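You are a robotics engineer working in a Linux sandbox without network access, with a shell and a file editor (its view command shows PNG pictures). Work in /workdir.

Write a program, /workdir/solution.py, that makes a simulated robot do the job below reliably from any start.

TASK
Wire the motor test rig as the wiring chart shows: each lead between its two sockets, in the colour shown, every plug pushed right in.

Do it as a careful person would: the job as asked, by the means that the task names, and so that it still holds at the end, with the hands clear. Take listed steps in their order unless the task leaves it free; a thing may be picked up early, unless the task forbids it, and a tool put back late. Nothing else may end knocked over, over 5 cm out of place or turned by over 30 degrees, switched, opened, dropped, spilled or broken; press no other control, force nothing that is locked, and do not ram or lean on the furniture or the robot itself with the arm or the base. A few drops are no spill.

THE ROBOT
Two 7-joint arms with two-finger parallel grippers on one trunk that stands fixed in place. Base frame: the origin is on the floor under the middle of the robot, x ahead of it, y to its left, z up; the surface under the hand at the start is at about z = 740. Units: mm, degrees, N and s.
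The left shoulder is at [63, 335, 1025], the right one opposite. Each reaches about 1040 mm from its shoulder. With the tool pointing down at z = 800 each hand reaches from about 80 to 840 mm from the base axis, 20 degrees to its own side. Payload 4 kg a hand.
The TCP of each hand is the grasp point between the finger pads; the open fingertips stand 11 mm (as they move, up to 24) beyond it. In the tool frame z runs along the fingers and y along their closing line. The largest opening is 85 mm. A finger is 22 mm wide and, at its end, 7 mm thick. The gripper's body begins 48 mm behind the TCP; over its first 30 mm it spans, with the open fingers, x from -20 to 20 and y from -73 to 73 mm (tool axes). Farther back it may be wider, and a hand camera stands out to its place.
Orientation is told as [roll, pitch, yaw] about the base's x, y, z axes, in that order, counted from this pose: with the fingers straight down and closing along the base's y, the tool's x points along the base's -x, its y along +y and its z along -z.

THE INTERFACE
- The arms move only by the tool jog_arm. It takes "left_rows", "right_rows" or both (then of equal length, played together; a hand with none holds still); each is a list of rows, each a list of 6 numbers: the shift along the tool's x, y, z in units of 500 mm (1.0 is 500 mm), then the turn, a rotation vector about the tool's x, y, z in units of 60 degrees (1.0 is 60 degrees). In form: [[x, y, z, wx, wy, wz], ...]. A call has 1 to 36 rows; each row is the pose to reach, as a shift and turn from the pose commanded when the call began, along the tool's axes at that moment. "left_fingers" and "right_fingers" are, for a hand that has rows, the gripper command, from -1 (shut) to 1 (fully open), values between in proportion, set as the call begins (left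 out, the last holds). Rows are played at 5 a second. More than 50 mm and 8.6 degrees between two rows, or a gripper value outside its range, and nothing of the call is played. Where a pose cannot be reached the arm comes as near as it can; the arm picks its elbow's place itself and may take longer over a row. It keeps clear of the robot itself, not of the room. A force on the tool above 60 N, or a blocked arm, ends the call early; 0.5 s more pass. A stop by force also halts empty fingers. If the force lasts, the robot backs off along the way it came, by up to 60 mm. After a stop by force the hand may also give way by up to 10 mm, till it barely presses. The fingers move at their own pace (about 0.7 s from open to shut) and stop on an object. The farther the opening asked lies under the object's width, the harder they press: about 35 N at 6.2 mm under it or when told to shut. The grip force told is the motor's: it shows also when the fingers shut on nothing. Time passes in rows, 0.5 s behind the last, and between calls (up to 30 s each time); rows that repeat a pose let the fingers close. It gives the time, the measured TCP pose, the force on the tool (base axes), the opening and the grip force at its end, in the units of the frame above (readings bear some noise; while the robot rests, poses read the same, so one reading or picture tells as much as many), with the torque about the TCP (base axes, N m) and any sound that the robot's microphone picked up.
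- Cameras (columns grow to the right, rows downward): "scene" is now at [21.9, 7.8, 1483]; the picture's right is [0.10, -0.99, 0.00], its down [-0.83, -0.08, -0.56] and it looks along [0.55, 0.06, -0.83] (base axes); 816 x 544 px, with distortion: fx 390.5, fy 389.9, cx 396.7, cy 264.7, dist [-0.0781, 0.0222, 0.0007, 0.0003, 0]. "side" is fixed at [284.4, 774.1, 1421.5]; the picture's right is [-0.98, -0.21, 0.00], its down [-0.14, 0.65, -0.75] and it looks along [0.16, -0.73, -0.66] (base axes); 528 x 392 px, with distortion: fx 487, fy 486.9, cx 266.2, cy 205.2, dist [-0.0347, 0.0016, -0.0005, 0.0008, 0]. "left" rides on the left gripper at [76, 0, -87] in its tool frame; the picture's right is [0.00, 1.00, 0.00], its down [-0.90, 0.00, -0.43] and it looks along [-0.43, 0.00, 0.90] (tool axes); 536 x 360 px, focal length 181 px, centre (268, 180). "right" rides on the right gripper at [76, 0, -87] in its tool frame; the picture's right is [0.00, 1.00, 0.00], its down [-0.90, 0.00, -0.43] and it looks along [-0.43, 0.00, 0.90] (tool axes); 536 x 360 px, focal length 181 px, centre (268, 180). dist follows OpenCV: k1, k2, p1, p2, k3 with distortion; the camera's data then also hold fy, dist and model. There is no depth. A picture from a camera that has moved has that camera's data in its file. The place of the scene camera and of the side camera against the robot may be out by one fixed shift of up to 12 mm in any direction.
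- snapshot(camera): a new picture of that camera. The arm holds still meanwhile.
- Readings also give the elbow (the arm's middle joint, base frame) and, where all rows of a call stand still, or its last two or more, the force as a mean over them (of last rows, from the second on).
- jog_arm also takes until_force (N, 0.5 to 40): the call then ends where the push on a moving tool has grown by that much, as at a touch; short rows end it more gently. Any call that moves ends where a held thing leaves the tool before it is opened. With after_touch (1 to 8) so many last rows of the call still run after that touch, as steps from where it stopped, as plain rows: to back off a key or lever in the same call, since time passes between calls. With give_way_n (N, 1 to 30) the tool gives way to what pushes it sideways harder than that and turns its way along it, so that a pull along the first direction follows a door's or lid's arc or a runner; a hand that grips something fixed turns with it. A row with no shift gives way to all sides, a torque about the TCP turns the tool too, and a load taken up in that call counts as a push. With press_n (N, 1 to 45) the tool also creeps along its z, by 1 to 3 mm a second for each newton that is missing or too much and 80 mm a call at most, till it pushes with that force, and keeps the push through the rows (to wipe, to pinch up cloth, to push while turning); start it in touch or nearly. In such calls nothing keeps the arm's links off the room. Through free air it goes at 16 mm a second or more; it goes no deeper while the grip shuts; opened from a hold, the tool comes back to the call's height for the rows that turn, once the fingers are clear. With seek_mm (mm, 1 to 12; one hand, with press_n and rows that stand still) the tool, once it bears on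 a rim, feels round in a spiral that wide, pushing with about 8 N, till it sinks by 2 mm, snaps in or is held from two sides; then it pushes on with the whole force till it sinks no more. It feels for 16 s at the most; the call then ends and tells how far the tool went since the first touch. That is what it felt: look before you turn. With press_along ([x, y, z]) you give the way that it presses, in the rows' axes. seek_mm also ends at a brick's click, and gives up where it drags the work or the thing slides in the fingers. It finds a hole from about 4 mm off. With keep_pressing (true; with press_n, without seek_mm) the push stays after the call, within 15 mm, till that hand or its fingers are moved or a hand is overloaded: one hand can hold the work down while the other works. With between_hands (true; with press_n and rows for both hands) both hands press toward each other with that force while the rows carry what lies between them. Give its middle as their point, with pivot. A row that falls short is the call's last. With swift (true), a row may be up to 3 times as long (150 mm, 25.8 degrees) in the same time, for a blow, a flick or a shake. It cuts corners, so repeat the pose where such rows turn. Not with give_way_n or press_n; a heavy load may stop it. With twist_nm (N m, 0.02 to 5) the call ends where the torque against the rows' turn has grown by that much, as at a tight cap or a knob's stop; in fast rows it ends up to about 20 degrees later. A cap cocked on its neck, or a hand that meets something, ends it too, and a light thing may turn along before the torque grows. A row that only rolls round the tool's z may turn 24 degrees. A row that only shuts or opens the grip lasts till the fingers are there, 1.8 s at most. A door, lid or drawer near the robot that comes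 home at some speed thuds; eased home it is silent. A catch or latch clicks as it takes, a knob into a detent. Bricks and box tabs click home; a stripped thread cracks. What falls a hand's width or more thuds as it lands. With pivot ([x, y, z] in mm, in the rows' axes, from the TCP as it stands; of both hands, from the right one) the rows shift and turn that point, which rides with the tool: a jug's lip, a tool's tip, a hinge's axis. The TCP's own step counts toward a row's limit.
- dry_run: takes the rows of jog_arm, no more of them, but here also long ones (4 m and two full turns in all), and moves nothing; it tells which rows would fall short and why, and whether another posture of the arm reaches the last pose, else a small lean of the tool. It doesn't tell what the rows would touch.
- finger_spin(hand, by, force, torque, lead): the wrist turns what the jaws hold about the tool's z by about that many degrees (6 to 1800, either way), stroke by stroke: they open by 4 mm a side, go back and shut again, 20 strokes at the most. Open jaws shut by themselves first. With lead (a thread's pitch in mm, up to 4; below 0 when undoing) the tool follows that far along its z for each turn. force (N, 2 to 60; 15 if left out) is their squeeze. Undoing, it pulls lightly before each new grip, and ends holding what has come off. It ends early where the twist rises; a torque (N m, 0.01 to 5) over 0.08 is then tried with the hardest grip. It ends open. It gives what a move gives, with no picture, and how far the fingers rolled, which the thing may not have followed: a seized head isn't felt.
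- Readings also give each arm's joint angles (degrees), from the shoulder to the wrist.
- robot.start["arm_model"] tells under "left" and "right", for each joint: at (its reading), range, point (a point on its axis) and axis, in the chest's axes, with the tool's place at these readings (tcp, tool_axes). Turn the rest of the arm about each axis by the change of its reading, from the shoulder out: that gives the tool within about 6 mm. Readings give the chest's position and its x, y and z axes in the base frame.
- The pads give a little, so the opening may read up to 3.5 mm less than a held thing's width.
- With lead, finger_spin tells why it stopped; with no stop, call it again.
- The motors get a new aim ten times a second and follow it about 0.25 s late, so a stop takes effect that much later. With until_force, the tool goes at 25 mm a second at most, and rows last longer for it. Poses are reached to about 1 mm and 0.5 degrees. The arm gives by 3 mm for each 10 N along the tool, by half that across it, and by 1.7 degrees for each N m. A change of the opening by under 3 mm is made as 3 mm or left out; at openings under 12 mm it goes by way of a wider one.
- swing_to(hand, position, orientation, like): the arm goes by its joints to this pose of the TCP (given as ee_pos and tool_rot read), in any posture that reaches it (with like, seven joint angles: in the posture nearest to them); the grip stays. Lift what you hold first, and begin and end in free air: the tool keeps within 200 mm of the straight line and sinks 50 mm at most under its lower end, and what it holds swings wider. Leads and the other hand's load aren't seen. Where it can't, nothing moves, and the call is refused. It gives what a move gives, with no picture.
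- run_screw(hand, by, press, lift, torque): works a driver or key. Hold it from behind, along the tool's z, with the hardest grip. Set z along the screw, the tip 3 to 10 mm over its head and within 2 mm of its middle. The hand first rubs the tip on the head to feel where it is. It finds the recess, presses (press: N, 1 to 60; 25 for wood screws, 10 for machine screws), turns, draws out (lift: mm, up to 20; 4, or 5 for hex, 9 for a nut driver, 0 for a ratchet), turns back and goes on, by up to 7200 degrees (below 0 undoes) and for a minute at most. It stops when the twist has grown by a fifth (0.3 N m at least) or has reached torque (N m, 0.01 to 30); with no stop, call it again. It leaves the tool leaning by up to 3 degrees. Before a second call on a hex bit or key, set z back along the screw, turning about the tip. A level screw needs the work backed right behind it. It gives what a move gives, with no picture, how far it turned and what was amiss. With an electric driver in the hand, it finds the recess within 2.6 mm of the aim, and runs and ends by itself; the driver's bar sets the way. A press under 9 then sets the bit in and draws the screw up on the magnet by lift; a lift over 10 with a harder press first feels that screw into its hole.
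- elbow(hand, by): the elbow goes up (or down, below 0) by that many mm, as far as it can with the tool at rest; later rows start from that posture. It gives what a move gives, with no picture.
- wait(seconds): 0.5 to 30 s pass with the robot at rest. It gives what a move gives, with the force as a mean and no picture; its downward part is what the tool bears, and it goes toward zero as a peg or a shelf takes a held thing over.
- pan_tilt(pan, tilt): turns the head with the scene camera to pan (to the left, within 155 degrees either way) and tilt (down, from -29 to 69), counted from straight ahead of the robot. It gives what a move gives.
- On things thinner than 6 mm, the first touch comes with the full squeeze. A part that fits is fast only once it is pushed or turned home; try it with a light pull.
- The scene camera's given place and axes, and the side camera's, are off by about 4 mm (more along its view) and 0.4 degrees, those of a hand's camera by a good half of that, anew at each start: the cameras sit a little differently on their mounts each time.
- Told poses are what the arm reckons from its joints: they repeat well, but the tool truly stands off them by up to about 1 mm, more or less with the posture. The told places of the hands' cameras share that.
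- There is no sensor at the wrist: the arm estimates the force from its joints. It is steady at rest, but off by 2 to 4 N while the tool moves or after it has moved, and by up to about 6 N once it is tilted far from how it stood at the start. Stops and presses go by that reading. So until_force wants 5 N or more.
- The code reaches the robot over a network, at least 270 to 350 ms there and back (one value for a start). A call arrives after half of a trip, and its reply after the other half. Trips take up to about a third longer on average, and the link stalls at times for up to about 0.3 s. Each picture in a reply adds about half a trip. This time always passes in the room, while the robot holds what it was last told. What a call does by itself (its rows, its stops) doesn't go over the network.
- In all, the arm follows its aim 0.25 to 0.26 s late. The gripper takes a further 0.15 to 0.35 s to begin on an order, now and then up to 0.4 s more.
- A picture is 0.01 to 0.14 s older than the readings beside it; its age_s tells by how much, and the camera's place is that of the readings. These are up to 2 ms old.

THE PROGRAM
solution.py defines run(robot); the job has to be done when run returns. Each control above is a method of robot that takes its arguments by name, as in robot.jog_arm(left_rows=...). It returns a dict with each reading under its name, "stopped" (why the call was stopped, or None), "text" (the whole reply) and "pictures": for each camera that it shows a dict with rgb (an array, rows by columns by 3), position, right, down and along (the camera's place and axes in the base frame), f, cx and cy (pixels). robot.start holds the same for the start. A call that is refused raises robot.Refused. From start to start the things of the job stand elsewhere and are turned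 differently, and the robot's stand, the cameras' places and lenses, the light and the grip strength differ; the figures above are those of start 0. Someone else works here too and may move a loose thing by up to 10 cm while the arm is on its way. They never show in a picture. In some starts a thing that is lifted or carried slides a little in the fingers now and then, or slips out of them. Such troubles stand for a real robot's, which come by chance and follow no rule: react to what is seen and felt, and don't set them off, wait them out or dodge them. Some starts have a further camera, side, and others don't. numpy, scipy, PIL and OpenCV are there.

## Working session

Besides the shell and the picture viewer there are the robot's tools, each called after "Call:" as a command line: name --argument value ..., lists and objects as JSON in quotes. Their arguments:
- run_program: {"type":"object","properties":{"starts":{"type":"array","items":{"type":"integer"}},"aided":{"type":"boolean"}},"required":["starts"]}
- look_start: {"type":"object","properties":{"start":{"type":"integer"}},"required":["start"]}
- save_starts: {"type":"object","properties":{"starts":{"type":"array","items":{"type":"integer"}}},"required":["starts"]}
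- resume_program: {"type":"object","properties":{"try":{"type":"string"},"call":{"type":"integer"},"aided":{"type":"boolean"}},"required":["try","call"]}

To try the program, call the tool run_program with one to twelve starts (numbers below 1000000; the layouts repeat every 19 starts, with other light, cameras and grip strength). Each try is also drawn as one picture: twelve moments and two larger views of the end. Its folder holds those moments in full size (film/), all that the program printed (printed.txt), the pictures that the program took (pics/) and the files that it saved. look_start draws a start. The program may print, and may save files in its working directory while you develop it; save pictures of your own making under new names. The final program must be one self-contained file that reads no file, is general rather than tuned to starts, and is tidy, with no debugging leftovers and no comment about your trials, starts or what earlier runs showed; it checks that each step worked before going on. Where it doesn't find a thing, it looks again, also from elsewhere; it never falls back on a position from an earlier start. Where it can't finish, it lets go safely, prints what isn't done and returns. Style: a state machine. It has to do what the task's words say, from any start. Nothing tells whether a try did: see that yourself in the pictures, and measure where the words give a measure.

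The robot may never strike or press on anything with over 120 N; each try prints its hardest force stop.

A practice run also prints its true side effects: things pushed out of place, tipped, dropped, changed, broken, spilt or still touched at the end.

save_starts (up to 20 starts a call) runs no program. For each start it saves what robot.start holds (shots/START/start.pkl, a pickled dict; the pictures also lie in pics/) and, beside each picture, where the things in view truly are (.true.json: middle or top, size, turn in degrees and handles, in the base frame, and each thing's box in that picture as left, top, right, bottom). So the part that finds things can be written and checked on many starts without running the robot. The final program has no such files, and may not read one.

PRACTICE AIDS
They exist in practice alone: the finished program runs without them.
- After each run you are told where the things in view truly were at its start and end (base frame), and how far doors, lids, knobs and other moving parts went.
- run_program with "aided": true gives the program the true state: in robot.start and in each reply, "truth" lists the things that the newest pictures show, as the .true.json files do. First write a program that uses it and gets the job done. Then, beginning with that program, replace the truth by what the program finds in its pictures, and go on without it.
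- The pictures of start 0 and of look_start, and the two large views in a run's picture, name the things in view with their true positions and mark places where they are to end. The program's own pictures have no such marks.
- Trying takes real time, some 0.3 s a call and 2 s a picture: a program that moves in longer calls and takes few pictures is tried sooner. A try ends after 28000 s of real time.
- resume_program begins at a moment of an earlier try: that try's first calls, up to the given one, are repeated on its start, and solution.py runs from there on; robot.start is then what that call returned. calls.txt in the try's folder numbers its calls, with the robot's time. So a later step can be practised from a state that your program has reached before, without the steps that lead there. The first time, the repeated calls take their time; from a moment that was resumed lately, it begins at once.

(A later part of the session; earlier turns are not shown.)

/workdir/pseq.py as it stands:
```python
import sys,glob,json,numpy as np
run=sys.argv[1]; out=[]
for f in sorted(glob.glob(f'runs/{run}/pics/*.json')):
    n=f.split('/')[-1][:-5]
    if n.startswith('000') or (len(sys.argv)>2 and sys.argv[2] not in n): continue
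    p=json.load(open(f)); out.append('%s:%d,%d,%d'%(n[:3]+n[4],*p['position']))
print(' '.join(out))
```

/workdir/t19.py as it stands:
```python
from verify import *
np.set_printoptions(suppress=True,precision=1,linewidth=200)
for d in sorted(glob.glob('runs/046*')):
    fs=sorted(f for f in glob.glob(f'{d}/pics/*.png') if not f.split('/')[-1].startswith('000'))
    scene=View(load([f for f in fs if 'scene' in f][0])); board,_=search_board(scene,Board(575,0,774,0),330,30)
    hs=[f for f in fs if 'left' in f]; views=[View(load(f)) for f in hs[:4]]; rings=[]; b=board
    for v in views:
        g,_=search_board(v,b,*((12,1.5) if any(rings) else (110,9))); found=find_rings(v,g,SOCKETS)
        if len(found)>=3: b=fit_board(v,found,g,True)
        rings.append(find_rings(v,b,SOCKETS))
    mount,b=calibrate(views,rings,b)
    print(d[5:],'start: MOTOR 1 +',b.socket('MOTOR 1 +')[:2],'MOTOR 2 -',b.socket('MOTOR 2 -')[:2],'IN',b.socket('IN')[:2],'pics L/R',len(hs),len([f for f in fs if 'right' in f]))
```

```bash
cd /workdir && python verify.py 051 && cp v/a.png v/b051.png && sed -i 's/046\*/051*/' t19.py && python t19.py && python pseq.py 051_start609 right | tr ' ' '\n' | tail -66 | tr '\n' ' '; echo; python pseq.py 051_start618 | tr ' ' '\n' | cut -d: -f1 | tr '\n' ' '; echo; python pseq.py 051_start626 | tr ' ' '\n' | cut -d: -f1 | tr '\n' ' '; echo; python pseq.py 051_start623 left
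```

```text
051_start608 rise mm [-1.0, 0.8, 0.0, -1.0, -0.9, -0.2, -0.5, 0.1, -0.2, -0.1, -0.6, -0.6, -0.9, -0.0, -0.4, -0.4] min score 0.56
051_start609 rise mm [1.9, -0.4, -2.9, -1.2, -0.6, -0.2, -0.9, -0.6, -0.2, -0.3, -0.5, -0.8, -0.7, 0.1, -0.3, -0.6] min score 0.58
051_start610 rise mm [-0.9, 0.0, 5.6, -1.2, -1.4, -0.3, -0.9, -0.5, 0.1, 0.0, -0.6, 0.1, -0.3, 0.5, -0.4, 0.1] min score 0.64
051_start618 rise mm [-2.0, 0.6, -0.4, -1.9, -1.7, -0.4, 0.1, -0.1, -0.1, -0.3, -0.1, 0.1, -1.0, 0.3, 0.2, -0.6] min score 0.51
051_start619 rise mm [-1.5, 1.0, -0.3, -1.5, -1.8, -0.1, -1.4, -0.4, -0.6, -0.5, -0.9, -0.5, -0.6, -0.0, -0.5, -0.8] min score 0.54
051_start620 rise mm [-2.1, 0.0, -0.3, -1.1, -1.6, -0.4, -1.0, -0.4, 0.1, 0.0, -0.2, 0.0, -0.3, 0.2, 0.3, -0.1] min score 0.57
051_start621 rise mm [-0.2, 0.7, 1.0, -1.1, -1.1, -0.4, -0.5, -0.5, -0.1, -0.5, -0.5, -0.8, -0.6, -0.3, -0.0, -0.6] min score 0.62
051_start622 rise mm [-1.8, 0.6, 0.2, -1.0, -1.3, -0.1, -1.2, -0.0, -0.7, -0.4, -0.4, 0.0, -0.8, 0.2, -0.5, -0.5] min score 0.51
051_start623 rise mm [-1.8, 0.8, 2.0, -1.5, 0.1, -0.4, -1.3, -0.5, -0.3, -0.6, -0.7, -0.4, -0.7, -0.1, -0.5, -0.8] min score 0.58
051_start624 rise mm [-1.4, 0.5, -0.9, -1.6, -1.5, -0.3, -0.9, -0.0, 0.0, -0.4, -0.6, -0.5, -0.8, 0.5, -0.3, 0.3] min score 0.58
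051_start625 rise mm [-2.4, 0.1, 1.0, -1.9, -1.4, -0.3, -0.4, -0.0, -0.3, -0.2, -0.6, -0.2, -0.5, 0.4, -0.5, -0.7] min score 0.60
051_start626 rise mm [-0.8, 0.7, -2.0, -1.0, -1.0, 0.0, -0.7, 0.1, -0.2, -1.0, -0.8, -0.7, -0.8, 0.0, -0.4, 0.1] min score 0.61
051_start608 start: MOTOR 1 + [476. 216.] MOTOR 2 - [463.7  16.4] IN [613.9 113.3] pics L/R 33 33
051_start609 start: MOTOR 1 + [582.7   7.3] MOTOR 2 - [ 582.8 -192.7] IN [726.7 -86.6] pics L/R 33 55
051_start610 start: MOTOR 1 + [521.5  -1.8] MOTOR 2 - [ 516.1 -201.7] IN [662.9 -99.6] pics L/R 33 33
051_start618 start: MOTOR 1 + [579.2 102.6] MOTOR 2 - [567.1 -97. ] IN [717.2   0.1] pics L/R 35 33
051_start619 start: MOTOR 1 + [527.7 109.2] MOTOR 2 - [508.  -89.9] IN [661.7   1.4] pics L/R 33 33
051_start620 start: MOTOR 1 + [483.5 106.6] MOTOR 2 - [483.2 -93.4] IN [627.4  12.4] pics L/R 33 33
051_start621 start: MOTOR 1 + [495.1  -0.5] MOTOR 2 - [ 492.2 -200.5] IN [637.8 -96.6] pics L/R 33 33
051_start622 start: MOTOR 1 + [461.5  96. ] MOTOR 2 - [ 456.6 -103.9] IN [603.2  -1.5] pics L/R 33 33
051_start623 start: MOTOR 1 + [470.4  41. ] MOTOR 2 - [ 472.2 -159. ] IN [615.3 -51.7] pics L/R 50 33
051_start624 start: MOTOR 1 + [465.5 169.4] MOTOR 2 - [444.1 -29.4] IN [598.6  60.6] pics L/R 33 33
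051_start625 start: MOTOR 1 + [462.4 116.6] MOTOR 2 - [459.6 -83.4] IN [605.1  20.6] pics L/R 33 33
051_start626 start: MOTOR 1 + [385.    1.9] MOTOR 2 - [ 376.8 -197.9] IN [525.  -97.9] pics L/R 33 35
180r:607,-174,990 182r:610,-93,972 184r:627,-62,938 186r:652,-189,992 187r:652,-189,992 190r:637,-149,929 192r:727,-150,931 194r:563,-247,930 196r:672,-246,929 198r:762,-248,931 201r:690,-244,929 203r:745,-200,930 205r:761,-246,931 207r:754,-369,930 224r:493,-218,925 229r:591,-119,956 231r:591,-117,923 240r:533,-218,926 246r:594,-86,955 248r:595,-84,922 256r:573,-219,925 262r:544,-84,955 264r:545,-83,922 272r:613,-218,925 278r:596,-127,955 280r:596,-128,921 288r:653,-219,925 294r:642,-129,955 296r:643,-128,922 304r:693,-218,925 310r:714,-118,956 312r:715,-117,922 320r:648,-431,930 322r:704,-385,930 324r:742,-429,930 326r:753,-369,930 336r:722,-319,935 341r:728,-315,943 347r:727,-317,942 365r:559,-371,929 367r:614,-325,930 369r:659,-371,930 371r:753,-369,930 383r:686,-316,939 390r:673,-271,931 392r:693,-216,925 397r:644,-84,957 399r:645,-84,921 413r:739,-224,907 418r:627,-103,928 421r:627,-105,895 429r:574,-138,930 431r:654,-138,930 433r:735,-138,930 435r:725,-78,931 
007s 010l 012l 015l 017l 018l 021l 028l 030l 041l 048l 050l 061l 068l 070l 080l 087l 089l 098l 105l 107l 116l 122l 124l 129l 131l 140l 146l 149l 158l 164l 166l 175l 177l 179l 181l 187r 189r 191r 193r 194r 197r 203r 205r 213r 219r 221r 230r 236r 238r 246r 252r 254r 263r 268r 270r 279r 284r 286r 295r 300r 302r 311r 316r 318r 327r 329r 331r 333r 
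007s 010l 012l 015l 017l 018l 021l 028l 030l 041l 048l 050l 061l 068l 070l 080l 087l 089l 099l 105l 107l 116l 122l 125l 134l 140l 142l 151l 157l 159l 168l 170l 172l 174l 180r 182r 184r 186r 187r 190r 195r 197r 206r 212r 214r 222r 228r 230r 239r 244r 247r 255r 261r 263r 271r 277r 279r 287r 293r 295r 303r 309r 311r 315r 317r 325r 327r 330r 332r 
010l:478,16,989 012l:503,-59,972 015l:550,-97,937 017l:544,38,991 018l:544,38,991 021l:571,-1,931 023l:660,0,931 026l:470,106,931 028l:578,106,932 031l:688,106,931 033l:613,102,931 036l:668,58,931 038l:714,103,932 041l:668,231,931 043l:677,78,927 063l:670,66,923 072l:398,78,926 079l:440,-27,956 081l:438,-27,923 091l:437,79,926 097l:487,-25,957 099l:485,-24,923 108l:478,78,927 115l:435,-68,956 117l:434,-68,922 126l:518,78,926 132l:487,-68,957 135l:485,-67,922 144l:557,78,926 150l:534,-67,956 152l:534,-66,922 161l:598,78,926 167l:579,-23,957 169l:576,-22,923 178l:625,265,931 180l:680,220,932 182l:725,265,931 184l:668,230,931 195l:631,183,933 205l:616,131,931 208l:638,79,927 213l:579,-66,956 216l:577,-67,924 230l:678,78,926 236l:597,-123,955 238l:596,-123,923 248l:463,-12,931 250l:544,-12,931 252l:623,-11,931 254l:614,-72,931
```

View /workdir/v/b051.png

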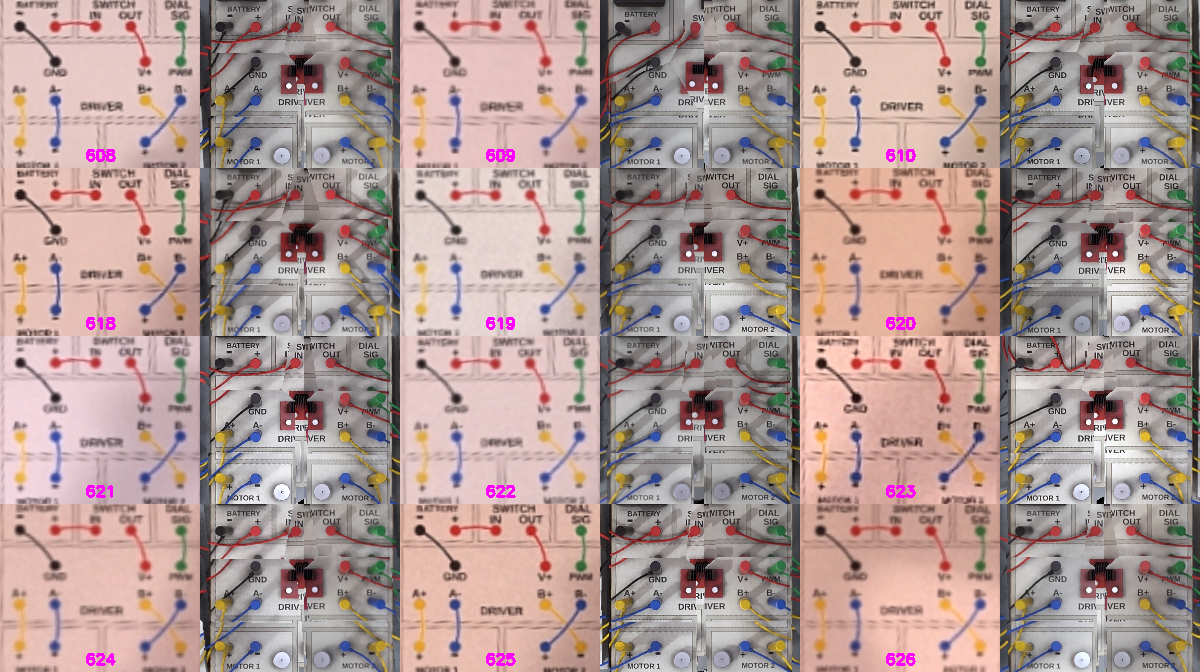

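```bash
cd /workdir && cmp solution.py runs/051_start608/solution.py && cmp solution.py runs/046_start514/solution.py && echo "same as tested" && grep -n -E "open\(|pickle|truth|imwrite|#D|\.json" solution.py; grep -n "^import\|^from\|print(" solution.py
```

```text
same as tested
5:from itertools import product
7:import cv2
8:import numpy as np
9:from scipy import ndimage
10:from scipy.optimize import least_squares
11:from scipy.spatial.transform import Rotation
926:                print(f"The step '{state.__name__}' broke off: {error}")
930:        print("Not done: no plug is home in " + ", ".join(missing) if missing else "Done: every lead is wired.")
```

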